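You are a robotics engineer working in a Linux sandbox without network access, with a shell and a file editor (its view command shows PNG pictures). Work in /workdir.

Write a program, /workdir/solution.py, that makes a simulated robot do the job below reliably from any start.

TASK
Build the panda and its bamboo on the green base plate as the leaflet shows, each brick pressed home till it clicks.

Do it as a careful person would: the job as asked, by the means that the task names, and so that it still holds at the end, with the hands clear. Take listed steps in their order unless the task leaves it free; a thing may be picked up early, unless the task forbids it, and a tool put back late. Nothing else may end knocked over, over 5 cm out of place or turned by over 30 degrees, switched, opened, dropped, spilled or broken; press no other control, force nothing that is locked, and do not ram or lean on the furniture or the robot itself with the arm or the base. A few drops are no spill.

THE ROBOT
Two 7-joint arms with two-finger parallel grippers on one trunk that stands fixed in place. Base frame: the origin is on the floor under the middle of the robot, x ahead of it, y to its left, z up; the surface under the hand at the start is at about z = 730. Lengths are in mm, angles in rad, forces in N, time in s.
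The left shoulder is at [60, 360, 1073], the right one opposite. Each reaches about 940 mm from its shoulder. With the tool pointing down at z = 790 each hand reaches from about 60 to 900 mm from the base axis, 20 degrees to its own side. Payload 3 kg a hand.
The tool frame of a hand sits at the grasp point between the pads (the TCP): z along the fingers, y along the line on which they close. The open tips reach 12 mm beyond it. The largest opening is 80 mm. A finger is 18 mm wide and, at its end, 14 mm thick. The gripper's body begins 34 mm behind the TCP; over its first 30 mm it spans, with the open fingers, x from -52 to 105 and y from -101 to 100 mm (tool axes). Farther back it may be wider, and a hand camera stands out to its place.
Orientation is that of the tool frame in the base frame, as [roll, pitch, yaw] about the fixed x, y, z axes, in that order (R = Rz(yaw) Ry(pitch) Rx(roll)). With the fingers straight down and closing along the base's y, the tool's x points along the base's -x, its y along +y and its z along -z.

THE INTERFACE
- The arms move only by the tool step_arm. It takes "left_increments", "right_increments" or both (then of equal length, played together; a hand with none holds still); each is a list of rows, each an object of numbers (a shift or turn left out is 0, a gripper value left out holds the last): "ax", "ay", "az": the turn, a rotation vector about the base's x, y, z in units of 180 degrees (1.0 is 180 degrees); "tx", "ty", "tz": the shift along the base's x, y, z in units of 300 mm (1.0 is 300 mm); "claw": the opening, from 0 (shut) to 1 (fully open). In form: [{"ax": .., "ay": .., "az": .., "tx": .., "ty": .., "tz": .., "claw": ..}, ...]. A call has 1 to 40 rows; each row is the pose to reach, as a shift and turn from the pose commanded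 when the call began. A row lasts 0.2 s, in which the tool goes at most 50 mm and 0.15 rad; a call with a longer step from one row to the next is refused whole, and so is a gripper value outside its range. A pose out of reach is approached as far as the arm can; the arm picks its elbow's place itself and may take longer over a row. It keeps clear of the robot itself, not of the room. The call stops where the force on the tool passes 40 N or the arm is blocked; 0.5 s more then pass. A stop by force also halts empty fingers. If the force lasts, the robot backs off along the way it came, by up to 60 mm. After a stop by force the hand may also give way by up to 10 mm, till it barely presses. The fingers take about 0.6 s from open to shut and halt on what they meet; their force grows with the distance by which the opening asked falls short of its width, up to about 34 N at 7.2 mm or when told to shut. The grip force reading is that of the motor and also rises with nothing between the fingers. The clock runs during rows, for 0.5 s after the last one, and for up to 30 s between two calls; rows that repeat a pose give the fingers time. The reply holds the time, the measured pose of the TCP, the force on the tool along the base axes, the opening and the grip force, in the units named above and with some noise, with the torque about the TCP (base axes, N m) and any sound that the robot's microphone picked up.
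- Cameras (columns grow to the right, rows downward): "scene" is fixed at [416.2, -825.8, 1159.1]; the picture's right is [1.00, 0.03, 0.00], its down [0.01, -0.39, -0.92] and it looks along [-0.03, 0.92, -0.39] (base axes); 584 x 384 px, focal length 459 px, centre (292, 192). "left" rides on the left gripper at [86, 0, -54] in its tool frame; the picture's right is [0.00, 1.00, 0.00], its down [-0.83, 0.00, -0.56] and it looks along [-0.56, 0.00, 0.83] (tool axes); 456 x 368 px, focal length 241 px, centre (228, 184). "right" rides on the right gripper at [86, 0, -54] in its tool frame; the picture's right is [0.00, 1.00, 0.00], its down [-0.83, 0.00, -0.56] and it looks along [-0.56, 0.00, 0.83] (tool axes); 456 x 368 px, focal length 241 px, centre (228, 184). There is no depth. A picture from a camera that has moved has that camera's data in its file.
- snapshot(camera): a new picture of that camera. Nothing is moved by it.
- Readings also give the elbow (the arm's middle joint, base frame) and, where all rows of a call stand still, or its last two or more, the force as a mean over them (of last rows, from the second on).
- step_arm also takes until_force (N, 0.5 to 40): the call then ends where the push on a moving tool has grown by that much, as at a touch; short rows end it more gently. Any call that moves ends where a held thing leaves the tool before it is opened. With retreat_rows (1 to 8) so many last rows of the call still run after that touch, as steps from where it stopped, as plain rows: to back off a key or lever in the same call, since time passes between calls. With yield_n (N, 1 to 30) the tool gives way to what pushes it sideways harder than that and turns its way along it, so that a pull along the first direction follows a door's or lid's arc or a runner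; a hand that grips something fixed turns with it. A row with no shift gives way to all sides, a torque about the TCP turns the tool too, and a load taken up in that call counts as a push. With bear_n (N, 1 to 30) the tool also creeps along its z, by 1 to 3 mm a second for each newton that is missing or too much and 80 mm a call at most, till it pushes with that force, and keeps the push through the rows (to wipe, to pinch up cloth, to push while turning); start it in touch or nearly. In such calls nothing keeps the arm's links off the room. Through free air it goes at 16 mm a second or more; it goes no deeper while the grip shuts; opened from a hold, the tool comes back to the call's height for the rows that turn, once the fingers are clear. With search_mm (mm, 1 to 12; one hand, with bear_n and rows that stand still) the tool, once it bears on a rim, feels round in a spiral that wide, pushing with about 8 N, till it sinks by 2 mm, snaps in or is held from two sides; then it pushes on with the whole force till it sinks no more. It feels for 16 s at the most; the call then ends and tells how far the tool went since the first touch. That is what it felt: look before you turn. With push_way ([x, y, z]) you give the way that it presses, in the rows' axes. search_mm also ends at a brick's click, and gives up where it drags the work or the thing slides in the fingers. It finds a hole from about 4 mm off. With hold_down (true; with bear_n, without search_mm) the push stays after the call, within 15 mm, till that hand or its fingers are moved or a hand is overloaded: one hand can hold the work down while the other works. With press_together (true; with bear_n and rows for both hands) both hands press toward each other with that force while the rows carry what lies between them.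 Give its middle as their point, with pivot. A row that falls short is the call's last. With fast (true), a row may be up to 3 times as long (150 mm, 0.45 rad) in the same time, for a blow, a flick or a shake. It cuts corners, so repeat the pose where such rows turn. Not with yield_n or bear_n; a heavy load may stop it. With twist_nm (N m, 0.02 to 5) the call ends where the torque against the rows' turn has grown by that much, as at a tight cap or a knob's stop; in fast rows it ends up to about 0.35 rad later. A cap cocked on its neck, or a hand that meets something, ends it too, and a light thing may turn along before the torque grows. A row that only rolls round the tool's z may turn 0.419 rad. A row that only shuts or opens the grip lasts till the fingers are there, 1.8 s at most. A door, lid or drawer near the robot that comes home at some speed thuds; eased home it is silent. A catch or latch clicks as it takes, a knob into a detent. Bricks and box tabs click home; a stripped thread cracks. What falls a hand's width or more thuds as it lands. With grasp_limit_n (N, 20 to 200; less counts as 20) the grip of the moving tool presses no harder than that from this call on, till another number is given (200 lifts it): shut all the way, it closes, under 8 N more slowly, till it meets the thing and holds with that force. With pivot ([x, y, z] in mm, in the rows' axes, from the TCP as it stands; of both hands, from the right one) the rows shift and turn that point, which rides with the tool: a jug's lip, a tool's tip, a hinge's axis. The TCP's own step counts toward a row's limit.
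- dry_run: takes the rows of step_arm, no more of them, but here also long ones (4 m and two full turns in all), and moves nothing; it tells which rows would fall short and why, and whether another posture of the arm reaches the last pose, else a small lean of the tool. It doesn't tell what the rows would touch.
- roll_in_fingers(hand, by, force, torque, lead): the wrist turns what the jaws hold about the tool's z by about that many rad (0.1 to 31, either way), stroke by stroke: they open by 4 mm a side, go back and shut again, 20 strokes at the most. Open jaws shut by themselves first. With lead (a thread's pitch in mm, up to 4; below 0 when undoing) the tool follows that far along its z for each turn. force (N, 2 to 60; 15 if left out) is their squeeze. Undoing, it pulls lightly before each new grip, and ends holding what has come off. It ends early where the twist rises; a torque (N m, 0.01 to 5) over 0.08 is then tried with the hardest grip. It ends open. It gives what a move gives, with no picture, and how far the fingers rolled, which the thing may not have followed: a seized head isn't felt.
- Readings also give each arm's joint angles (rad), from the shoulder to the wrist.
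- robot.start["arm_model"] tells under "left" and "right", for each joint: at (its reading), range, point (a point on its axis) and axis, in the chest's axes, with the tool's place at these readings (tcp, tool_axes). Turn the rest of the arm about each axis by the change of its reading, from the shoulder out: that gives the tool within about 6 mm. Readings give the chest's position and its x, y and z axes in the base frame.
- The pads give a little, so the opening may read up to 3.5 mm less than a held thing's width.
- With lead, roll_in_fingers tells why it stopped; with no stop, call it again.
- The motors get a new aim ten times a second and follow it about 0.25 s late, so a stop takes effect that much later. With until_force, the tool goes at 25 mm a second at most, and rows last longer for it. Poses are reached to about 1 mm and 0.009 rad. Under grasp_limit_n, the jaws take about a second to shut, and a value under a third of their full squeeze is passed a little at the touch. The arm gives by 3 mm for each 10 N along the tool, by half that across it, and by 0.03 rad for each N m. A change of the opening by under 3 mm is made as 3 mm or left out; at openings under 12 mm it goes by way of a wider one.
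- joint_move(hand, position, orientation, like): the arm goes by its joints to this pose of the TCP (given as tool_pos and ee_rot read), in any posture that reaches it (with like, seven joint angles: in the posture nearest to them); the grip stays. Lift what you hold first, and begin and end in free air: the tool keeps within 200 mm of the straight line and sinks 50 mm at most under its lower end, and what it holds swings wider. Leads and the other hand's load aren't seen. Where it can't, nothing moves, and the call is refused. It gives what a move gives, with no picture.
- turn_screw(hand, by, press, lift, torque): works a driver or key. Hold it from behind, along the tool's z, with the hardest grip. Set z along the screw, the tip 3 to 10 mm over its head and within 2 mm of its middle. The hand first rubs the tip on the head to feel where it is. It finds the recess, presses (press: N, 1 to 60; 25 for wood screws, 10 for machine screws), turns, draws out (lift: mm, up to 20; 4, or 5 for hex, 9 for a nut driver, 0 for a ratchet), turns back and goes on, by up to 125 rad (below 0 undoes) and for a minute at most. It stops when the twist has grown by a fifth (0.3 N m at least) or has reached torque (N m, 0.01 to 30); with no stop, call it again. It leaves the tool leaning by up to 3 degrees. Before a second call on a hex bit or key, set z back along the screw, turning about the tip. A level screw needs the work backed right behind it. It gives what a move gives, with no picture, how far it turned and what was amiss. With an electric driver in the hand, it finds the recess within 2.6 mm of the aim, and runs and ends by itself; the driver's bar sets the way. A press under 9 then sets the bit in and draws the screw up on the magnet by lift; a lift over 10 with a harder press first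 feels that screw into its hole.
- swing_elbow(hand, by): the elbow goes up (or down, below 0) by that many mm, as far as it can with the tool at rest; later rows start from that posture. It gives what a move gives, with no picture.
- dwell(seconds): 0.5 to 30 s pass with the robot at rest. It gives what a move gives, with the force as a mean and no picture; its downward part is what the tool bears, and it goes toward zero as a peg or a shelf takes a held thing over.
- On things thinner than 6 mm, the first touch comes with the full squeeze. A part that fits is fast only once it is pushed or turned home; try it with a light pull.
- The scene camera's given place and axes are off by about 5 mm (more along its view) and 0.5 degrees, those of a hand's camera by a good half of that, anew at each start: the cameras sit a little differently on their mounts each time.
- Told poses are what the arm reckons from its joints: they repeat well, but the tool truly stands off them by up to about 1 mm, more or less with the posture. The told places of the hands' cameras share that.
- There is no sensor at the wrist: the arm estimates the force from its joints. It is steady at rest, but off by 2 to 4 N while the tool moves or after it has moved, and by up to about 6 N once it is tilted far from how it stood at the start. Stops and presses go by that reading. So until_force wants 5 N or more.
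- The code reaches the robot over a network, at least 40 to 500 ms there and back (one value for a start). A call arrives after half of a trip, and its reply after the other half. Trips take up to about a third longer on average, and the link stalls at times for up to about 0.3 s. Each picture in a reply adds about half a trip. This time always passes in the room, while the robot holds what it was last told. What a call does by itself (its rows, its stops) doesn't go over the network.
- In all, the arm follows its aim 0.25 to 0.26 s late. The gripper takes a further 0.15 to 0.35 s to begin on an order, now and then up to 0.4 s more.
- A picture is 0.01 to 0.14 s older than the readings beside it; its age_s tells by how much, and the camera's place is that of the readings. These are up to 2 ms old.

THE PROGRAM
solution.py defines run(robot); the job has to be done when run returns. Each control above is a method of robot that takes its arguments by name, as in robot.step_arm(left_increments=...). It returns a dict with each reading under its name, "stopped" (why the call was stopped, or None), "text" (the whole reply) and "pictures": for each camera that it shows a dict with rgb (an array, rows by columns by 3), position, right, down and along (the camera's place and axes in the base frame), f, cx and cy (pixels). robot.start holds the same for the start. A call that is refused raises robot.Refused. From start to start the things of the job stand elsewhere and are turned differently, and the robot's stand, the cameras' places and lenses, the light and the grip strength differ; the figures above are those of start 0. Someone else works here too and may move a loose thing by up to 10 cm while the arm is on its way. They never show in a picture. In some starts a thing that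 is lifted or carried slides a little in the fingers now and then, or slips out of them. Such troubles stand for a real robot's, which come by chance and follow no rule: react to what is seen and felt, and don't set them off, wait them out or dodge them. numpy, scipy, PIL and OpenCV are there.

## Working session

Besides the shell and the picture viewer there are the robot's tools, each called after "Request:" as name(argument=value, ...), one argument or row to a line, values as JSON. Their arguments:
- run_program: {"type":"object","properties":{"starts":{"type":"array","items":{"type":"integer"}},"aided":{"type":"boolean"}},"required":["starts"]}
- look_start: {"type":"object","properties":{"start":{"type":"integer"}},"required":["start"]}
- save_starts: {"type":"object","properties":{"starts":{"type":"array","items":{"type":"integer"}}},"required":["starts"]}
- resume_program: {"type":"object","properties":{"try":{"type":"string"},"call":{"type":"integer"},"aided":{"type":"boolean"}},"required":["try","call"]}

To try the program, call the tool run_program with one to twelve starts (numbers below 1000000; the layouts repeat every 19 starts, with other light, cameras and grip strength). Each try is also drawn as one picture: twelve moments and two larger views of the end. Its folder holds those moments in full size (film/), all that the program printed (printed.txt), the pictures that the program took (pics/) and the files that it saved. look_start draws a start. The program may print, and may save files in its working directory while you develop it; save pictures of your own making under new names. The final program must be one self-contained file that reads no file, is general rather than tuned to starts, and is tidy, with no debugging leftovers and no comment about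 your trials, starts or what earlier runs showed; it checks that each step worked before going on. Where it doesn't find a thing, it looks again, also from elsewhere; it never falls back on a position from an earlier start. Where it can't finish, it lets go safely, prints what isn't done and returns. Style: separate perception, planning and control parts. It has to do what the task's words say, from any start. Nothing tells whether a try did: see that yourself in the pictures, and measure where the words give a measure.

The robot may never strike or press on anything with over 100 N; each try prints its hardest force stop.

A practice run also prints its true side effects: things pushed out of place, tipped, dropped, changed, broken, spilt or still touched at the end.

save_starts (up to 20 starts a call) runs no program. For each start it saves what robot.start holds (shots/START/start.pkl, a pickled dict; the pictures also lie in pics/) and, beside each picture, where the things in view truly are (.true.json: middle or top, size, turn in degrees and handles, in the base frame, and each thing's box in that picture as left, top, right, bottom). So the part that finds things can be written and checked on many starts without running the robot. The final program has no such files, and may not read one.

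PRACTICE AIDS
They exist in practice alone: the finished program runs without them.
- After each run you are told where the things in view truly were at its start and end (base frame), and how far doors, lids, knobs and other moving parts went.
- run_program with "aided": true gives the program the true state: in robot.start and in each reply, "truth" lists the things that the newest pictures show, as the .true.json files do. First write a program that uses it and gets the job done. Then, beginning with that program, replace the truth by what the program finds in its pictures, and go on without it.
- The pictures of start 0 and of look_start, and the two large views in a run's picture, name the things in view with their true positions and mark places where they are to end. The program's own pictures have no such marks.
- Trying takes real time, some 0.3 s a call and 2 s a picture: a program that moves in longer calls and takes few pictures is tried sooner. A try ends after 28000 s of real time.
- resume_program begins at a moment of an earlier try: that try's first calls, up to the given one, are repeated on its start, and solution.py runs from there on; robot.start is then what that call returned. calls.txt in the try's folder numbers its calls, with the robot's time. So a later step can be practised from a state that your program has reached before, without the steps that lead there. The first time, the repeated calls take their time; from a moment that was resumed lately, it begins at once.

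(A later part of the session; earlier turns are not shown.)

```bash
cd /workdir && cat src/o_builder.py
```

```text
# ======================================================================================
# Control: handling the bricks
# ======================================================================================

LOOK_HEIGHT = 45.0          # of the hand over its grip, for the close look
NEIGHBOUR_GAP = 2.5         # kept to the bricks beside a seat on the way down
NEIGHBOUR_PUSH = 0.5        # then they serve as a guide
HOME_HEIGHT = 1.3           # heights of a brick over its seat: what counts as home,
ENGAGED_HEIGHT = 2.0        # and up to which it surely has the studs in it
STUD_FORCE = 2.3            # that it takes to push one stud in
GRIP_HOLDS = 27.0           # under a harder push a brick slides in the fingers
LIGHTEST_PRESS, HARDEST_PRESS = 18.0, 30.0
UPRIGHT_WITHIN = 1.2        # how far the panda's top may seem to stand off its place
ROCK_ANGLE = 0.018
SEARCH_OFFSETS = ((0, 0), (-1, 0), (1, 0), (0, 1), (0, -1), (-2, 0), (2, 0))    # along the hand's x and y


class Builder(Scout):
    def __init__(self, robot):
        super().__init__(robot)
        self.mislaid = None                 # the kind of a brick that is out of the stock, and where it was last
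        self.upset = False                  # by a setback that is yet to be made good
        self.leaning = False                # the panda, when it was last looked at
        self.lean_allowed = UPRIGHT_WITHIN + 0.3    # before a brick is set on it; grows, lest a false reading halt the job
        self.tried = []                     # picks that have been begun and haven't ended with a brick in the fingers
        self.counted = self.debt = 0        # seated bricks and clicks owed, when the list of sounds was begun

    # ---- Taking a brick and putting it down --------------------------------------------

    def first_in_reach(self, moves, most):
        moves = (move for move in moves if not any(is_near(move.pick, pick) for pick in self.tried[:-1]))
        for move in islice(unlike(moves, same_move), most):
            if self.can_reach(move.arm, *(goal for goal in (move.pick, move.place) if goal is not None)):
                return move
        return None

    def any_move_with(self, bricks):
        """A move that takes one of these bricks, wherever to."""
        for daring, brick in product((False, True), bricks):
            for arms, most in ((self.arms, 6), (self.arms[:1], 30), (self.arms[1:], 30)):
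                move = self.first_in_reach(loose_moves(self.scene, brick, arms, daring), most)
                if move:
                    return move
        return None

    def choose_move(self, seat):
        """The next move towards filling the seat: right or clear away a brick, take one straight to the seat, or shift one."""
        scene, arms = self.scene, self.arms
        scene.sort_out()
        for brick in scene.loose:
            move = brick.tumbled and (self.first_in_reach(rolling_moves(scene, brick, arms), 6) or self.any_move_with([brick]))
            if move:
                return move
        move = self.any_move_with(soon_shut_in(scene, arms))
        if move:
            return move
        bricks = sorted((brick for brick in scene.loose if brick.kind == seat.kind and not brick.spare and not brick.tumbled),
                        key=lambda brick: np.linalg.norm(brick.pose[:2, 3] - scene.plate[:2, 3]))
        for brick in bricks:
            move = self.first_in_reach(direct_moves(scene, seat, brick, arms), 6)
            if move:
                return move
        move = bricks and self.any_move_with(in_the_way(scene, seat) + bricks)
        if move:
            return move
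        scene.loose = [brick for brick in scene.loose if brick not in bricks[:1]]
        self.mislaid, self.tried = (seat.kind, (bricks[0].pose if bricks else scene.plate)[:3, 3]), []
        return None

    def approach(self, move, seat):
        """Brings the hand over the brick for a close look. Gives the move as that corrects it, or None if it needs a new plan."""
        scene, arm, old = self.scene, move.arm, move.brick
        self.tried.append(move.pick)
        self.go(arm, raised(move.pick, LOOK_HEIGHT), move.opening)
        if old.tumbled:
            return move
        view = arm.look()
        sighting = identify_loose(view, colour_maps(view, arm.tint), scene.table, old)
        scene.loose.remove(old)
        if sighting is None:
            self.mislaid = old.kind, old.pose[:3, 3]
            return None
        brick = LooseBrick([sighting])
        scene.loose.append(brick)
        if brick.kind != old.kind:
            return None
        if move.place is None:
            daring = not Room(scene, brick).admits(move.pick, move.width, move.opening)
            moves = loose_moves(scene, brick, [arm], daring)
        else:
            moves = direct_moves(scene, seat, brick, [arm])
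        for new in islice(moves, 60):
            change = difference(new.pick, move.pick)
            if np.linalg.norm(change[:3]) < 14 and np.linalg.norm(change[3:]) < 0.3:
                return new
        return None

    def pick(self, move):
        arm, brick = move.arm, move.brick
        self.scene.loose.remove(brick)
        self.mislaid = brick.kind, brick.pose[:3, 3]
        touched = arm.feel_along([raised(move.pick, 26), move.pick], 5, 7, move.opening)
        if touched and arm.tool[2, 3] > move.pick[2, 3] + 2:
            raise Setback("a finger met something on its way down")
        arm.set_fingers(0)
        if not move.width - 4.5 - 3 * brick.tumbled < arm.opening < move.opening - 2 * PICK_GAP + 2:
            raise Setback("the fingers missed the brick")
        arm.kind, arm.held = brick.kind, inverse(arm.tool) @ brick.pose
        if arm.opening < move.width + 1:    # else it is caught askew, by its corners
            arm.held = squared_in_fingers(arm.kind, arm.held)
        self.tried = []

    def check_held(self, arm):
        """Looks at the brick in the fingers. Gives the view."""
        if arm.opening < PITCH - 4:
            arm.kind = arm.held = None
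            raise Setback("the brick slipped out of the fingers")
        view = arm.look()
        arm.held = inverse(arm.tool) @ locate_held(view, arm.kind, arm.held).pose
        if is_thin(arm.kind):
            arm.held = squared_in_fingers(arm.kind, arm.held)
        return view

    def put_down(self, arm, up):
        """Lays the held brick on a free part of the mat, with this direction of it up."""
        scene, kind = self.scene, arm.kind
        over_spot, exact = laying(kind, arm.held, round(arm.opening), up)
        tools = islice(unlike(put_downs(scene, arm, over_spot, self.arms), same_posture), 30)
        tool = next((tool for tool in tools if self.can_reach(arm, tool)), None)
        if tool is None:
            raise Setback("there is no room to put the brick down")
        self.go(arm, raised(tool, 20))
        arm.feel_along([raised(tool, -5 if exact else -1)], 3, 5)
        laid = arm.tool @ arm.held
        self.mislaid = kind, laid[:3, 3]
        self.release(arm)
        if exact and up[2] > 0.9:
            scene.loose.append(LooseBrick([Sighting(kind, flat_pose(*laid[:2, 3], scene.level, yaw_of(laid)), SURE)]))
            scene.loose[-1].shifted = True
            self.mislaid = None

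    def release(self, arm):
        arm.kind = arm.held = None
        arm.set_fingers(min(arm.opening + 2 * RELEASE_GAP + 1, FULL_OPENING))
        arm.rise(25)

    # ---- Seating a brick ---------------------------------------------------------------

    def clicks_owed(self):
        """How many seated bricks haven't clicked, or have come loose again with a pop. Below 0 once the held one clicks."""
        return self.debt + len(self.scene.seats) - self.counted + self.sounds.count("pop") - self.sounds.count("click")

    def clicked_last(self):
        return self.sounds[-1:] == ["click"]

    def settle(self):
        """Begins a new list of sounds. Joints that popped one by one may have shut with a single click."""
        self.debt = int(np.clip(self.clicks_owed(), 0, self.debt + (not self.clicked_last())))
        self.counted = len(self.scene.seats)
        self.sounds.clear()

    def sight_seat(self, arm, seat, hover):
        """Brings the held brick to this offset from its seat and looks at both. Gives the seat's pose; None if out of reach."""
        scene = self.scene
        for _ in range(4):
            ways = seat_ways(scene, seat, arm)
            tools = [pose(hover) @ scene.plate @ local @ inverse(arm.held) for local in ways]
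            index = next((i for i, tool in enumerate(tools) if is_near(tool, arm.tool)
                          or self.can_reach(arm, pose(-hover) @ tool)), None)
            if index is None:
                return None
            if not is_near(tools[index], arm.tool):
                self.go(arm, tools[index])
            view = self.check_held(arm)
            fit = locate_build(view, scene.seats, scene.plate, arm.hidden_with_load(view))
            if fit is None:
                self.find_build(arm)
                continue
            scene.set_plate(fit.pose)
            if seat in PANDA_BODY:
                lean = panda_lean(view, scene.seats, fit.pose, arm.hidden_with_load(view))
                self.leaning = np.linalg.norm(lean) > self.lean_allowed
            if any(local is ways[index] for local in seat_ways(scene, seat, arm)):
                return fit.pose @ ways[index]
        return None

    def lower_onto(self, arm, home, away):
        """Brings the held brick down to just over the studs, and steers out the arm's own error.

        Tells whether the way down was free.
        """
        aside, tool = (pose(away * gap) @ home @ inverse(arm.held) for gap in (NEIGHBOUR_GAP, -NEIGHBOUR_PUSH))
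        if arm.feel_along([raised(aside, arm.tool[2, 3] - tool[2, 3] - 4), raised(aside, 12), raised(tool, 9)], 5, 7):
            return False
        for height in (8, 7, 6):
            steps = arm.trim_steps(raised(tool, height))
            if not np.delete(steps, 2).any():
                break
            arm.play([nudged(arm.aim, steps)])
        return True

    def press_held(self, arm, seat, home):
        """Presses the held brick straight towards its home pose, and ends resting lightly on it.

        If a large brick doesn't sink, rocking eases it onto the studs.
        """
        needed, give = STUD_FORCE * studs_under(seat), arm.give(home) + slant_of(self.scene, seat, home)
        touch, force = raised(arm.aim, 2 - arm.height_over(home)), np.clip(needed + 10, 16, GRIP_HOLDS)
        arm.feel_along([touch, pose((force + 10) * give) @ touch], 1.6, force)
        for corner in ((1, 1), (-1, -1), (1, -1), (-1, 1)):
            height = arm.height_over(home)
            if self.clicks_owed() < 0 or height < HOME_HEIGHT or needed < GRIP_HOLDS / 2:
                break
            rocked = home @ pose(rotation=turn(ROCK_ANGLE * np.array([*corner, 0]))) @ inverse(home)
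            arm.feel_along([pose((force - 3) * give) @ raised(rocked @ touch, height - 2)], 2.5, 35)
        if arm.load(give) > 4:
            arm.play([pose((2 - arm.load(give)) * give) @ arm.aim] * 2)

    def is_engaged(self, arm, home):
        """Whether the pressed brick has the studs in it. In doubt it is lifted a little, to see if the build comes along."""
        if self.clicks_owed() < 0:
            return True
        self.check_held(arm)
        height = arm.height_over(home)
        if -3 < height < ENGAGED_HEIGHT:
            return True
        scene, pressed = self.scene, arm.tool
        arm.play([raised(arm.aim, 8 + pressed[2, 3] - arm.aim[2, 3])] * 2)
        view = arm.look()
        carried = arm.tool @ inverse(pressed) @ scene.plate
        if not hangs(view, scene.seats, scene.plate, carried, (arm.tool @ arm.held)[:3, 3], arm.hidden_with_load(view)):
            return False
        arm.feel_along([raised(arm.aim, -11)], 2, 8)
        return True

    def pressing_spots(self, arm, seat):
        """Poses in which this hand's fingertips can press on a seated brick; none if it is covered or out of reach."""
        return next((tools for tools in islice(pressing_ways(self.scene, seat, arm), 4)
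                     if same_posture(tools[0], arm.tool) or self.can_reach(arm, *tools)), ())

    def press_with_fingertips(self, arm, seat, extra):
        """Presses on a seated brick spot by spot, till it is down and no click is owed. Gives its height over the seat."""
        force, height = min(max(STUD_FORCE * studs_under(seat) + 8, LIGHTEST_PRESS) + extra, HARDEST_PRESS), None
        for tool in self.pressing_spots(arm, seat):
            self.go(arm, raised(tool, 10), 0)
            height = arm.knead(tool, arm.give(tool) + slant_of(self.scene, seat, tool), force)
            if self.clicks_owed() <= 0 and height < HOME_HEIGHT:
                break
        return height

    def press_home(self, arm, seat, home):
        """Lets go of a brick that is on its studs. Unless it has clicked and is down, the fingertips press it home."""
        scene, height = self.scene, arm.height_over(home)
        scene.seats += (seat,)
        self.mislaid = None
        self.release(arm)
        for extra in (0, 6):
            if height > HOME_HEIGHT or (self.clicks_owed() > 0 and not (extra and self.clicked_last())):
                felt = self.press_with_fingertips(arm, seat, extra)
                height = height if felt is None else felt
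        if height > ENGAGED_HEIGHT + 1.4 or (self.clicks_owed() > 0 and not -3 < height < ENGAGED_HEIGHT + 0.6):
            scene.seats, self.mislaid = scene.seats[:-1], (seat.kind, home[:3, 3])
            raise Setback("the brick didn't go onto its studs")

    def press_upright(self, lean):
        """Presses on the raised side of the leaning panda, and takes its top back towards its place."""
        scene, shift = self.scene, -lean * min(1, 5 / np.linalg.norm(lean))
        body = [seat for seat in scene.seats if seat in PANDA_BODY]
        body.sort(key=lambda seat: (scene.plate @ seat_pose(seat))[:3, 3] @ unit(lean) - 8 * seat.layer)
        for seat, arm in product(body, sorted(self.arms, key=lambda arm: arm.parked)):
            for tool in self.pressing_spots(arm, seat)[:1]:
                self.go(arm, pose(lean) @ raised(tool, 12), 0)
                arm.knead(pose(lean) @ tool, arm.give(tool) + unit(shift) / 30, LIGHTEST_PRESS + 2, shift)
                return

    def straighten(self):
        """Looks whether the panda leans, and presses it upright for as long as that helps."""
        before = np.inf
        for _ in range(6):
            lean = self.sight_lean()
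            self.leaning = np.linalg.norm(lean) > UPRIGHT_WITHIN
            if not self.leaning or np.linalg.norm(lean) > before - 0.3:
                return
            self.press_upright(lean)
            before = np.linalg.norm(lean)

    def mend(self, extra):
        """Sets the panda upright, then presses on the bricks that lie open, the latest first, till no click is owed."""
        if PANDA_BODY[1] in self.scene.seats:
            self.straighten()
        for seat in reversed(self.scene.seats):
            for arm in sorted(self.arms, key=lambda arm: arm.parked):
                if self.clicks_owed() <= 0 or self.press_with_fingertips(arm, seat, extra) is not None:
                    break
        self.settle()

    def seat_held(self, arm, seat):
        """Tells whether the held brick went onto its seat. If not, it is still held."""
        away, rise = neighbour_side(self.scene, seat)
        hover = away * NEIGHBOUR_GAP + (0, 0, max(22, rise + 8))
        self.settle()
        for offset in SEARCH_OFFSETS:
            home = self.sight_seat(arm, seat, hover)
            if home is None or self.leaning:
                break
            if self.lower_onto(arm, pose(flat_pose(0, 0, 0, yaw_of(arm.tool))[:3, :2] @ (offset - arm.bias)) @ home, away):
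                self.press_held(arm, seat, home)
                if self.is_engaged(arm, home):
                    arm.bias = np.clip(arm.bias - np.multiply(offset, 0.45), -0.9, 0.9)
                    self.press_home(arm, seat, home)
                    return True
            arm.rise(hover[2] - arm.height_over(home) + arm.tool[2, 3] - arm.aim[2, 3])
        return False

    # ---- The job -----------------------------------------------------------------------

    def advance(self, seat):
        """One move towards filling the seat."""
        if self.leaning:
            self.straighten()
            self.leaning, self.lean_allowed = False, self.lean_allowed + 0.5
        if self.mislaid:
            (kind, near), self.mislaid = self.mislaid, None
            self.hunt(kind, near)
        move = self.choose_move(seat)
        move = move and self.approach(move, seat)
        if move:
            self.pick(move)
            if move.place is None or not self.seat_held(move.arm, seat):
                self.put_down(move.arm, move.up)

    def recover(self):
        """After a setback, gets the working hand empty and into free air."""
        for arm in self.arms:
            if arm.kind:
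                arm.rise(30)
                if arm.was_stopped:
                    self.find_build(arm)
                self.put_down(arm, upper_face(arm.tool @ arm.held))
            elif not arm.parked:
                if self.mislaid:
                    self.mislaid = self.mislaid[0], arm.tool[:3, 3]
                self.release(arm)
                if arm.was_stopped:
                    self.find_build(arm)
            arm.was_stopped = False
        self.upset = False

    def attempt(self, action, *arguments):
        """Does a part of the job. A setback in it is made good before the next."""
        try:
            if self.upset:
                self.recover()
            action(*arguments)
        except self.setbacks as setback:
            print(f"Setback: {setback}.")
            self.upset = True

    def fill(self, seat):
        for _ in range(25):
            self.attempt(self.advance, seat)
            if seat in self.scene.seats:
                return
        raise Setback(f"the {seat.kind.name} of step {seat.step} couldn't be fitted")

    def build(self):
        self.explore()
        for seat in LEAFLET:
            self.fill(seat)
            if self.clicks_owed() > 0 or seat is LEAFLET[-1]:
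                self.attempt(self.mend, 0)
        for _ in range(2):
            if self.clicks_owed() > 0 or self.upset:
                self.attempt(self.mend, 6)

    def withdraw(self):
        """Lays down what a hand still holds, and takes both hands away from the work."""
        for arm in sorted(self.arms, key=lambda arm: arm.parked):
            if arm.kind:
                with suppress(*self.setbacks):
                    self.recover()
            if arm.kind:
                with suppress(*self.setbacks):
                    arm.feel_along([raised(arm.aim, -min(190, arm.height_over(self.scene.plate) + 10))], 5, 5)
                    self.release(arm)
            with suppress(*self.setbacks):
                self.park(arm)


def run(robot):
    builder = Builder(robot)
    try:
        builder.build()
    except Exception as trouble:
        print(f"Giving up: {trouble}.")
    builder.withdraw()
    for seat in LEAFLET[len(builder.scene.seats):]:
        print(f"Not done: the {seat.kind.name} of step {seat.step}.")
    if builder.clicks_owed() > 0:
        print(f"Not done: the click of {builder.clicks_owed()} of the bricks that are in place.")
    if builder.leaning:
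        print("Not done: the panda leans.")
```

```bash
cd /workdir && cat src/h_path.py src/i_grips.py
```

```text
# ======================================================================================
# Planning: the hand's shape, the room round it, and paths
# ======================================================================================

FULL_OPENING = 80.0
TIP_REACH = 12.0            # of the fingertips beyond the TCP
FINGER_WIDTH = 18.0
FINGER_THICKNESS = 14.0
WRIST_DISTANCE = 210.0      # from the TCP back to the wrist's joints
POINTING_DOWN = np.diag([-1.0, 1.0, -1.0])
ROW_SHIFT, ROW_TURN = 46.0, 0.142


HAND_BODY = np.concatenate([
    box_surface((-32, -101, -107), (32, 101, -34), 12),     # the gripper
    box_surface((-54, -45, -93), (-32, 45, -52), 12),       # its connector box
    box_surface((32, -24, -110), (110, 24, -36), 12),       # the camera on its bracket
    box_surface((-50, -50, -300), (50, 50, -107), 20),      # the wrist
])


@lru_cache(maxsize=None)
def finger_points(narrow, wide):
    """The space that the fingers sweep between two openings, in the tool frame."""
    finger = np.r_[box_surface((-FINGER_WIDTH / 2, narrow / 2, -9), (FINGER_WIDTH / 2, wide / 2 + FINGER_THICKNESS, TIP_REACH), 4),
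                   box_surface((-10, narrow / 2 + 4, -34), (10, wide / 2 + 26, -12), 8)]
    return np.r_[finger, finger * (1, -1, 1)]


def finger_hulls(opening):
    """Corners of the pads and of the shanks above them, in the tool frame."""
    hulls = []
    for side in (np.array([1, 1, 1]), np.array([1, -1, 1])):
        inner = opening / 2
        hulls.append(side * box_corners((-9, inner, -9), (9, inner + FINGER_THICKNESS, TIP_REACH)))
        hulls.append(side * np.r_[box_corners((-9, inner + 6, -9), (9, inner + 16, -6)),
                                  box_corners((-11, inner, -45), (11, inner + 28, -32))])
    return hulls


def hand_rotation(yaw, lean=0.0, roll=0.0):
    """Fingers down, the camera behind them as seen along yaw; a lean tips the wrist away from the camera's side."""
    return turn((0, 0, yaw)) @ turn((0, lean, 0)) @ turn((roll, 0, 0)) @ POINTING_DOWN


def as_standing(brick):
    """A stand-in for a brick that lies anyhow: a plain box that stands on its lowest face, and its pose."""
    kind, placed, size = brick.kind, brick.pose, full_size(brick.kind)
    up = np.abs(placed[2, :3]).argmax()
    if up == 2 and placed[2, 2] > 0:
        return kind, placed
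    along, across = sorted({0, 1, 2} - {up}, key=lambda axis: -size[axis])
    x, z = placed[:3, along], placed[:3, up] * np.sign(placed[2, up])
    box = kind._replace(length=size[along] / PITCH, width=size[across] / PITCH, height=size[up])
    return box, pose(apply(placed, (0, 0, size[2] / 2)) - z * size[up] / 2, np.stack([x, np.cross(z, x), z], 1))


class Room:
    """What a hand has to stay above: the table with its things, the loose bricks and the build."""

    def __init__(self, scene, without=None, daring=False):
        self.table = scene.table
        self.daring = daring                # leaves out the things beside the mat, whose heights are upper bounds
        self.cruising_level = scene.level + BRICK_HEIGHT + STUD_HEIGHT + 3    # clears bricks that aren't known of
        self.boxes = []
        for block in build_blocks(scene.seats):
            placed, half = scene.plate @ pose((block.x, block.y, 0)), np.array([block.columns, block.rows]) * PITCH / 2
            top = scene.level + block.z + block.height
            self.boxes += [(placed, half - PLAY, top), (placed, half - PITCH / 2 + STUD_RADIUS, top + STUD_HEIGHT)]
        for brick in scene.loose:
            if brick is not without:
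                corners = brick.corners()
                placed = flat_pose(*corners.mean(0), yaw_of(as_standing(brick)[1]))
                half = np.abs(apply(inverse(placed), corners)[:, :2]).max(0)
                self.boxes.append((placed, half + 3, corners[:, 2].max() + 1))

    def floor(self, points, margin):
        """For each point the level of the table, or of the highest brick that comes within the margin of it sideways."""
        floor = self.table.ground(points, margin + 1.5)
        middle = points[:, :2].mean(0)
        radius = np.linalg.norm(points[:, :2] - middle, axis=1).max() + 2 * abs(margin)
        for placed, half, top in self.boxes:
            if np.linalg.norm(placed[:2, 3] - middle) < radius + np.linalg.norm(half):
                over = (np.abs((points[:, :2] - placed[:2, 3]) @ placed[:2, :2]) < half + margin).all(1)
                floor[over] = np.maximum(floor[over], top)
        return floor

    def headroom(self, points, margin):
        """By how much the lowest of the points clears all that comes within the margin of it sideways."""
        tops = 0 if self.daring else self.table.tops(points, margin + 4)
        return float((points[:, 2] - np.maximum(self.floor(points, margin), tops)).min())

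    def could_lie(self, kind, placed):
        """Whether a brick at this pose rests on something without being sunk into it."""
        points = apply(placed, brick_surface(kind))
        return ((points[:, 2] - self.table.ground(points, -4)).min() > -2.5
                and (points[:, 2] - self.floor(points, -6)).min() > -6 and (points[:, 2] - self.floor(points, 3)).min() < 2.5)

    def intrusion(self, tool, narrow, wide):
        """How far short of this pose the hand may be stopped, coming straight down to work its fingers there."""
        return max(0.0, 0.3 - self.headroom(apply(tool, finger_points(narrow, wide)), 0.8),
                   4 - self.headroom(apply(tool, HAND_BODY), 4))

    def admits(self, tool, narrow, wide):
        return self.intrusion(tool, narrow, wide) == 0


def unwound(arm, tool):
    """A pose as position, tilt and yaw; the yaw is counted as the wrist has to turn, round its middle position."""
    _, _, z, w = Rotation.from_matrix(tool[:3, :3] @ POINTING_DOWN).as_quat()
    middle = easy_yaw(arm, tool[:3, 3])
    yaw = middle + wrapped(2 * np.arctan2(z, w) - middle)
    return np.r_[tool[:3, 3], turn_vector(turn((0, 0, -yaw)) @ tool[:3, :3] @ POINTING_DOWN), yaw]


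def wound(state):
    return pose(state[:3], turn((0, 0, state[6])) @ turn(state[3:6]) @ POINTING_DOWN)


def easy_yaw(arm, position):
    x, y = position[:2] - arm.shoulder[:2]
    return np.arctan2(y, x) - arm.sign * np.pi / 4


def strain(arm, tool):
    """A rough cost of a pose for the arm: 0 where it is at ease, infinite where it can't be reached."""
    wrist = apply(tool, (0, 0, -WRIST_DISTANCE)) - arm.shoulder
    near, far = np.linalg.norm(wrist[:2]), np.linalg.norm(wrist)
    twist = abs(unwound(arm, tool)[6] - easy_yaw(arm, tool[:3, 3]))
    tipped_back = tool[:2, 2] @ unit(wrist[:2])         # this brings the forearm down to the table
    if near < 235 or far > 880 or twist > 2.95 or tipped_back > 0.58:
        return np.inf
    across = -arm.sign * tool[1, 3]                     # towards the other shoulder
    return (max(0, 290 - near) + max(0, far - 790) + max(0, across - 300)) / 25 + max(0, twist - 2.2) * 3


def efforts(states):
    """How many rows each stretch between the states takes."""
    change = np.diff(states, axis=0)
    return np.maximum(np.linalg.norm(change[:, :3], axis=1) / ROW_SHIFT,
                      (np.linalg.norm(change[:, 3:6], axis=1) + np.abs(change[:, 6])) / ROW_TURN)


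def rows_along(states):
    """Poses for the rows along a line of states, with a gentle start and end."""
    done = np.r_[0, np.cumsum(efforts(states) + 1e-9)]
    count = int(np.ceil(done[-1]))
    shares = np.arange(1, count + 1) / count if count < 2 else np.r_[np.arange(0.5, count) / count, 1]
    return [wound(state) for state in np.stack([np.interp(shares * done[-1], done, column) for column in states.T], 1)]


def plan_route(arm, room, start, goal, load):
    """Rows that go up from start, across low over all that is in the way, and down to goal."""
    ends = np.array([unwound(arm, start), unwound(arm, goal)])
    states = np.linspace(*ends, int(efforts(ends)[0] * 2.5) + 2)
    outward = states[:, :2] - arm.shoulder[:2]
    radii = np.linalg.norm(outward, axis=1)
    least = np.linspace(*np.minimum(radii[[0, -1]], 330), len(states))
    states[:, :2] += outward * np.maximum(least / radii - 1, 0)[:, None]
    if room is None:
        needed = np.full(len(states), ends[:, 2].max())
    else:
        shape = np.r_[HAND_BODY, load]
        shapes = [apply(wound(state), shape) for state in states]
        needed = states[:, 2] + [max(9 - room.headroom(points, 12), room.cruising_level - points[:, 2].min()) for points in shapes]
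    way = np.r_[0, np.cumsum(np.linalg.norm(np.diff(states[:, :2], axis=0), axis=1) + 100 * np.abs(np.diff(states[:, 6])))]
    apart = np.abs(way[:, None] - way)
    floor = (needed - np.maximum(apart - 35, 0)).max(1)
    states[:, 2] = np.maximum.reduce([floor, np.full(len(states), ends[:, 2].min()),
                                      ends[0, 2] - apart[0], ends[1, 2] - apart[-1]])
    legs = [np.array([ends[0], states[0]]), states, np.array([states[-1], ends[1]])]
    return [row for leg in legs if efforts(leg).sum() > 0.01 for row in rows_along(leg)] or [goal]
# ======================================================================================
# Planning: grips
# ======================================================================================

PICK_GAP = 5.5              # between each open finger and the brick to be picked
RELEASE_GAP = 4.0
HANDY_PLACE = np.array([470.0, 0.0])
CHANGE_OF_ARM = 0.3         # costs are in units of about 8 s

# tool: the hand's pose in the brick's frame; width: of the brick between the fingers.
Grip = namedtuple("Grip", "tool width cost")
# A brick is taken with the hand at pick, its fingers open this far. It goes to its seat with the hand at place,
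# or else is put down so that the direction up (in its own frame) points up.
Move = namedtuple("Move", "arm brick pick width opening place up", defaults=[None, UP])


def tip_height(kind):
    """Of the fingertips over a held brick's underside: clear of the studs round a brick, low on a thin plate."""
    return 1.4 if kind.height < BRICK_HEIGHT else max(7.5, kind.height - 20)


def make_grip(kind, quarter, lean=0.0, offset=0.0, roll=0.0, skew=0.0):
    """A grip with the camera on one of the brick's four sides, or None where the brick is too wide that way."""
    length, width = 2 * half_size(kind)[::-1 if quarter % 2 else 1]
    if width + 2 * PICK_GAP > FULL_OPENING or abs(offset) > length / 2 - 3.5:
        return None
    yaw = quarter * np.pi / 2
    rotation = hand_rotation(yaw + skew, lean, roll)
    pad_depth = (kind.height - tip_height(kind)) / 2
    height = tip_height(kind) + pad_depth * np.cos(lean) + FINGER_WIDTH / 2 * abs(np.sin(lean))
    pad = np.array([offset * np.cos(yaw), offset * np.sin(yaw), height])
    cost = 3 * abs(lean) + 6 * abs(roll) + 4 * abs(skew) + abs(offset) / 10 + width / 100
    return Grip(pose(pad - rotation[:, 2] * (TIP_REACH - pad_depth), rotation), width, cost)


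def seat_grips(scene, seat):
    """The grips with which a brick can be pressed onto its seat. The camera should see much of the build."""
    room, target = Room(scene), scene.plate @ seat_pose(seat)
    leans = (0,) if is_thin(seat.kind) else (0, -12, -16, 15)
    grips = []
    for quarter, lean, offset in product(range(4), np.radians(leans), (0, 4.5, -4.5)):
        grip = make_grip(seat.kind, quarter, lean, offset)
        if grip and room.admits(target @ grip.tool, grip.width, grip.width + 2 * RELEASE_GAP):
            camera_side = (seat_pose(seat) @ grip.tool)[:2, 0]
            grips.append(grip._replace(cost=grip.cost + max(0, camera_side @ seat_pose(seat)[:2, 3]) / 200))
    return grips


def turned_alike(kind):
    """The turns after which a brick of this kind looks the same."""
    return [flat_pose(0, 0, 0, yaw) for yaw in np.arange(0, 2 * np.pi - 0.1, symmetry(kind))]


@lru_cache(maxsize=None)
def seat_poses(seat):
    return [seat_pose(seat) @ alike for alike in turned_alike(seat.kind)]


def seat_ways(scene, seat, arm):
    """The seat's poses on the plate in which this hand could seat the brick as it holds it, the best first."""
    room, width, options = Room(scene), round(arm.opening + 0.8), []
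    for local in seat_poses(seat):
        tool = scene.plate @ local @ inverse(arm.held)
        if strain(arm, tool) < np.inf and room.admits(raised(tool, 2), width, width + 2 * RELEASE_GAP):
            camera_side = (inverse(scene.plate) @ tool)[:2, 0]
            options.append((strain(arm, tool) + travel_cost(arm, arm.tool, tool) + max(0, camera_side @ local[:2, 3]) / 200, local))
    return [local for _, local in sorted(options, key=lambda option: option[0])]


def pressing_ways(scene, seat, arm):
    """Lists of poses in which the shut fingers rest on a seated brick, one spot after the other; the best list first.

    Leaning fingers touch with one edge, so they take each row of studs in turn.
    """
    room, options = Room(scene), []
    top = raised(scene.plate @ seat_pose(seat), seat.kind.height + STUD_HEIGHT)
    end = (seat.kind.length - 2) * PITCH / 4       # a push farther out would lever the other end up
    for yaw, lean in product(np.arange(4) * np.pi / 2, np.radians((0, -12, -21, 15))):
        rotation = hand_rotation(yaw, lean)
        edge = rotation @ (-np.sign(lean) * FINGER_WIDTH / 2, 0, TIP_REACH)
        tools = [top @ pose((along + row * np.cos(yaw), row * np.sin(yaw), 0) - edge, rotation)
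                 for along in ((0, end, -end) if end > 0 else (0,)) for row in ((7, -7) if lean else (0,))]
        free = [tool for tool in tools if strain(arm, tool) < np.inf and room.admits(raised(tool, 2), 0, 0)]
        if free:
            cost = 2 * (1 - len(free) / len(tools)) + 2 * abs(lean) + strain(arm, free[0]) + travel_cost(arm, arm.tool, free[0])
            options.append((cost, free))
    return [tools for _, tools in sorted(options, key=lambda option: option[0])]


def slant_of(scene, seat, touch):
    """The sideways shift of aim for each N of a push on the panda's body, so that the push doesn't lever a joint open.

    It makes the push point at the panda's foot and a little behind it; that way the base plate tips before a joint gives.
    """
    if seat not in PANDA_BODY[1:]:
        return np.zeros(3)
    return (apply(scene.plate @ seat_pose(PANDA_BODY[0]), (0, 12, 0)) - touch[:3, 3]) * (1, 1, 0) / 650


def best_front(scene, arms):
    """The plate has two long sides. Gives its pose with that one as the front which leaves the hands more at ease."""
    def cost(plate):
        trial, total = copy(scene), 0.0
        trial.plate, trial.loose = plate, []
        for index, seat in enumerate(LEAFLET):
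            trial.seats = LEAFLET[:index]
            grips = seat_grips(trial, seat)
            costs = [min([8.0] + [grip.cost + strain(arm, plate @ seat_pose(seat) @ grip.tool) for grip in grips]) for arm in arms]
            total += 5 * min(costs) + min(max(costs), 2)
        return total
    return min((scene.plate @ alike for alike in turned_alike(BASE_PLATE)), key=cost)


def same_posture(first, second):
    step = difference(first, second)
    return np.linalg.norm(step[:3]) < 60 and np.linalg.norm(step[3:]) < 0.19


def unlike(options, alike):
    """The options that aren't like any before them."""
    earlier = []
    for option in options:
        if not any(alike(option, other) for other in earlier):
            earlier.append(option)
            yield option


def same_move(first, second):
    return (first.arm is second.arm and same_posture(first.pick, second.pick)
            and (first.place is None or same_posture(first.place, second.place)))


def travel_cost(arm, first, last):
    return efforts(np.array([unwound(arm, first), unwound(arm, last)]))[0] / 40


def direct_moves(scene, seat, brick, arms):
    """Ways to take a brick so that the same hand can seat it, the best first."""
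    if is_aslant(brick.pose):
        return
    options = []
    target = scene.plate @ seat_pose(seat)
    for grip, arm, alike in product(seat_grips(scene, seat), arms, turned_alike(seat.kind)):
        pick, place = brick.pose @ alike @ grip.tool, target @ grip.tool
        cost = grip.cost + strain(arm, pick) + strain(arm, place)
        if cost < np.inf:
            cost += travel_cost(arm, arm.tool, pick) + travel_cost(arm, pick, place) + CHANGE_OF_ARM * arm.parked
            options.append((cost, Move(arm, brick, pick, grip.width, grip.width + 2 * PICK_GAP, place)))
    room = Room(scene, without=brick)
    for _, move in sorted(options, key=lambda option: option[0]):
        if room.admits(move.pick, move.width, move.opening):
            yield move


def loose_moves(scene, brick, arms, daring=False):
    """Ways to take a brick at all, the best first: also leaning, off its middle or askew.

    Daring ones go where a thing beside the mat could be in the way; the less far, the better.
    """
    (box, standing), options = as_standing(brick), []
    thin = is_thin(box)
    upright = flat_pose(*standing[:3, 3], yaw_of(standing))
    tilt = difference(standing, upright)
    frames = [(1 - share, nudged(upright, share * tilt)) for share in ((1, 0.6, 0.2) if is_aslant(standing) else (1,))]
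    leans = np.radians((0, 12, -12, 24) if thin else (0, 12, -12, -21, 24, 34))
    offsets = (0, 6, -6) if box.length <= 2 else (0, 12, -12, 24, -24)
    twists = np.radians([(0, 0), (10, 0), (-10, 0), (0, 20), (0, -20), (0, 32), (0, -32)])
    for quarter, lean, offset, (roll, skew) in product(range(4), leans, offsets, twists):
        grip = make_grip(box, quarter, lean, offset, roll, skew)
        if grip is None:
            continue
        opening = grip.width + 2 * PICK_GAP + round(FINGER_WIDTH * abs(np.sin(skew)) + 12 * abs(np.sin(roll)))
        for (misfit, frame), arm in product(frames, arms):
            pick = frame @ grip.tool
            cost = grip.cost + 0.5 * misfit + strain(arm, pick) + 0.5 * abs(pick[:3, 1] @ brick.pose[:3, 2])
            if cost < np.inf and opening <= FULL_OPENING:
                cost += travel_cost(arm, arm.tool, pick) + CHANGE_OF_ARM * arm.parked
                options.append((cost, Move(arm, brick, pick, grip.width, opening, up=upper_face(brick.pose))))
    room, wary, queue = Room(scene, brick, daring), Room(scene, brick), []
    for order, (cost, move) in enumerate(sorted(options, key=lambda option: option[0])):
        while queue and queue[0][0] <= cost:
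            yield heappop(queue)[2]
        lift = max(0, 0.9 - room.headroom(apply(move.pick, finger_points(move.width, move.opening)), 0.8))
        move = move._replace(pick=raised(move.pick, lift))
        tips = apply(inverse(standing) @ move.pick, [(0, side * move.width / 2, TIP_REACH) for side in (1, -1)])
        bite = box.height - tips[:, 2].max()
        if bite > (2.0 if thin else 5.0) and room.admits(move.pick, move.width, move.opening):
            risk = daring and sum(max(0, -wary.headroom(apply(move.pick, part), 0)) / 12
                                  for part in (HAND_BODY, finger_points(move.width, move.opening)))
            heappush(queue, (cost + risk + max(0, (5 if thin else 10) - bite) * 0.5, order, move))
    while queue:
        yield heappop(queue)[2]


def upper_face(placed):
    """The direction, in a brick's own frame, of that face which looks up the most."""
    axis = np.abs(placed[2, :3]).argmax()
    return np.eye(3)[axis] * np.sign(placed[2, axis])


def rolls_needed(kind, up):
    """How many quarter turns right a brick with this direction up. To roll it off a long side, the fingers span its length."""
    axis = np.abs(up).argmax()
    if axis == 2:
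        return 0 if up[2] > 0 else 2
    return 2 if axis == 1 and make_grip(kind, 1) is None else 1


def rolling_moves(scene, brick, arms):
    """Ways to take a tumbled brick with the hand leaning far, so that it can be put down on a better face."""
    box, standing = as_standing(brick)
    if is_aslant(standing) and tilt_of(standing) > 0.15:
        return
    options, now = [], rolls_needed(brick.kind, brick.pose[2, :3])
    for quarter, lean, arm in product(range(4), np.radians((52, 47, 41)), arms):
        way = turn((0, 0, quarter * np.pi / 2))[:, 0]
        up = standing[:3, :3] @ way @ brick.pose[:3, :3]
        length = abs(way[:2] @ half_size(box)) * 2
        grip = make_grip(box, quarter, lean, max(0, length / 2 - 11))
        if grip and rolls_needed(brick.kind, up) < now:
            pick = standing @ grip.tool
            cost = strain(arm, pick) - 3 * lean + length / 50 + travel_cost(arm, arm.tool, pick) + CHANGE_OF_ARM * arm.parked
            if is_thin(brick.kind):
                up = unit(up + 0.7 * UP)        # a plate doesn't stay on its edge: it has to fall the right way
            if cost < np.inf:
                options.append((cost, Move(arm, brick, pick, grip.width, grip.width + 2 * PICK_GAP, up=up)))
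    room, body = Room(scene, without=brick), Room(scene)
    for _, move in sorted(options, key=lambda option: option[0]):
        lift = max(0, 0.9 - room.headroom(apply(move.pick, finger_points(move.width, move.opening)), 0.8))
        move = move._replace(pick=raised(move.pick, lift))
        if lift < 3 and room.admits(move.pick, move.width, move.opening) and body.headroom(apply(move.pick, HAND_BODY), 0) > 0:
            yield move


def laying(kind, held, width, up):
    """The hand's pose, over a spot at the origin, for letting go of a held brick with this direction up.

    Where the hand can't lean that far, the brick is let go a little aslant or from above; then the second result is false.
    """
    swing, options = swing_between(POINTING_DOWN @ held[:3, :3] @ up, UP), []
    brick, fingers = apply(held, brick_surface(kind)), finger_points(width, width + 2 * RELEASE_GAP)
    for slant in np.arange(0, min(0.39, np.linalg.norm(swing)) + 1e-6, 0.03):
        rotation = turn(swing * (1 - slant / max(np.linalg.norm(swing), 1e-9))) @ POINTING_DOWN
        lowest = (brick @ rotation[2]).min()
        fall = max(0, lowest - (HAND_BODY @ rotation[2]).min() + 5, lowest - (fingers @ rotation[2]).min() - 1)
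        middle = rotation @ middle_of(kind, held)
        options.append((slant + fall / 25, pose((-middle[0], -middle[1], fall - lowest), rotation)))
    cost, tool = min(options, key=lambda option: option[0])
    return tool, cost < 0.1


def free_spots(scene, kind, near):
    """Places on the mat with room for a brick and the fingers round it: near this place, and handy for both arms."""
    table, room = scene.table, Room(scene)
    size = np.linalg.norm(full_size(kind)[:2]) / 2
    places = table.places[::6, ::6].reshape(-1, 2)
    places = places[(table.within_mat(places) > size + 20) & (np.linalg.norm(places - near[:2], axis=1) > 25)]
    costs = np.linalg.norm(places - HANDY_PLACE, axis=1) + 0.6 * np.linalg.norm(places - near[:2], axis=1)
    points = np.c_[places, np.full(len(places), scene.level)][costs.argsort()]
    gaps = sum(room.floor(points, size + spare) < scene.level + 1 for spare in (18, 32))
    return [*points[gaps == 2][:40], *points[gaps == 1][:20]]


def easy_move_later(scene, brick, arms):
    """A plain way to take the brick when its kind's last turn comes and the build has grown, or None."""
    later = copy(scene)
    later.seats = LEAFLET[:max(index for index, seat in enumerate(LEAFLET) if seat.kind == brick.kind)]
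    move = next(loose_moves(later, brick, arms), None)
    is_plain = move and move.opening <= move.width + 2 * PICK_GAP and move.pick[2, 2] < -0.97 and strain(move.arm, move.pick) < 1
    return move if is_plain else None


def soon_shut_in(scene, arms):
    """The loose bricks near the panda that its growing height would put out of easy reach."""
    panda, wanted = scene.plate @ seat_pose(max(LEAFLET, key=lambda seat: seat.kind.length)), LEAFLET[len(scene.seats)].kind
    return [brick for brick in scene.loose if not (brick.spare or brick.shifted or brick.kind == wanted)
            and np.linalg.norm((brick.pose - panda)[:2, 3]) < 170 and not easy_move_later(scene, brick, arms)]


def put_downs(scene, arm, over_spot, arms):
    """Poses in which a hand can put its brick down: first those from which the next move with it will be easy."""
    room, seat, fallback = Room(scene), LEAFLET[len(scene.seats)], []
    width, here = round(arm.opening), yaw_of(arm.tool) - yaw_of(over_spot)
    for spot in free_spots(scene, arm.kind, arm.tool[:3, 3]):
        options = []
        for change in (0, 0.5, -0.5, 1.0, -1.0, 1.6, -1.6, 2.3, -2.3):
            tool = flat_pose(*spot, here + change) @ over_spot
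            if strain(arm, tool) < 1 and room.admits(raised(tool, 2), width, width + 2 * RELEASE_GAP):
                fallback.append(tool)
                laid = LooseBrick([Sighting(arm.kind, tool @ arm.held, 1.0)])
                if rolls_needed(arm.kind, laid.pose[2, :3]):
                    after = next(rolling_moves(scene, laid, arms), None)
                else:
                    laid.pose = flat_pose(*spot, yaw_of(laid.pose))
                    after = (next(direct_moves(scene, seat, laid, arms), None) if arm.kind == seat.kind
                             else easy_move_later(scene, laid, arms))
                if after:
                    options.append((strain(arm, tool) + strain(after.arm, after.pick) + abs(change) / 4, tool))
                    if options[-1][0] < 0.5:
                        break
        if options:
            yield min(options, key=lambda option: option[0])[1]
    yield from fallback


def in_the_way(scene, seat):
    """The loose bricks that lie so close beside the base plate that they may keep the fingers from a seat on it."""
    local, span = inverse(scene.plate @ seat_pose(seat)), half_size(seat.kind) + FINGER_THICKNESS + RELEASE_GAP + 8
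    return [brick for brick in scene.loose if seat.layer == 0
            and (np.abs(apply(local @ brick.pose, brick_surface(brick.kind))[:, :2]) < span).all(1).any()]


def neighbour_side(scene, seat):
    """The way from the bricks that stand flush with the seat, in the base frame, and how high they rise over it."""
    block, away, rise = seat_block(seat), np.zeros(3), 0.0
    for other in map(seat_block, scene.seats):
        apart = np.array([block.x - other.x, block.y - other.y])
        gaps = np.abs(apart) - np.array([block.columns + other.columns, block.rows + other.rows]) * PITCH / 2
        if other.z + other.height > block.z + 1 and gaps.max() < 1:
            away[:2] += np.sign(apart) * (gaps > -1)
            rise = max(rise, other.z + other.height + STUD_HEIGHT - block.z)
    return scene.plate[:3, :3] @ np.clip(away, -1, 1), rise


def studs_under(seat):
    """How many studs go into the brick on this seat."""
    block = seat_block(seat)
    studs = edge_model(build_blocks(LEAFLET[:LEAFLET.index(seat)])).studs - (block.x, block.y, block.z)
    return int((np.abs(studs) < (block.columns * PITCH / 2, block.rows * PITCH / 2, 1)).all(1).sum())


def squared_in_fingers(kind, held):
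    """A brick's pose in the tool frame once the pads have centred it and turned its sides to them."""
    across = held[:3, np.abs(held[1, :3]).argmax()]
    swing = swing_between(across, (0, np.sign(across[1]), 0))
    return pose(middle_of(kind, held) * (1, 0, 1), turn(swing) @ held[:3, :3]) @ pose((0, 0, -kind.height / 2))
```

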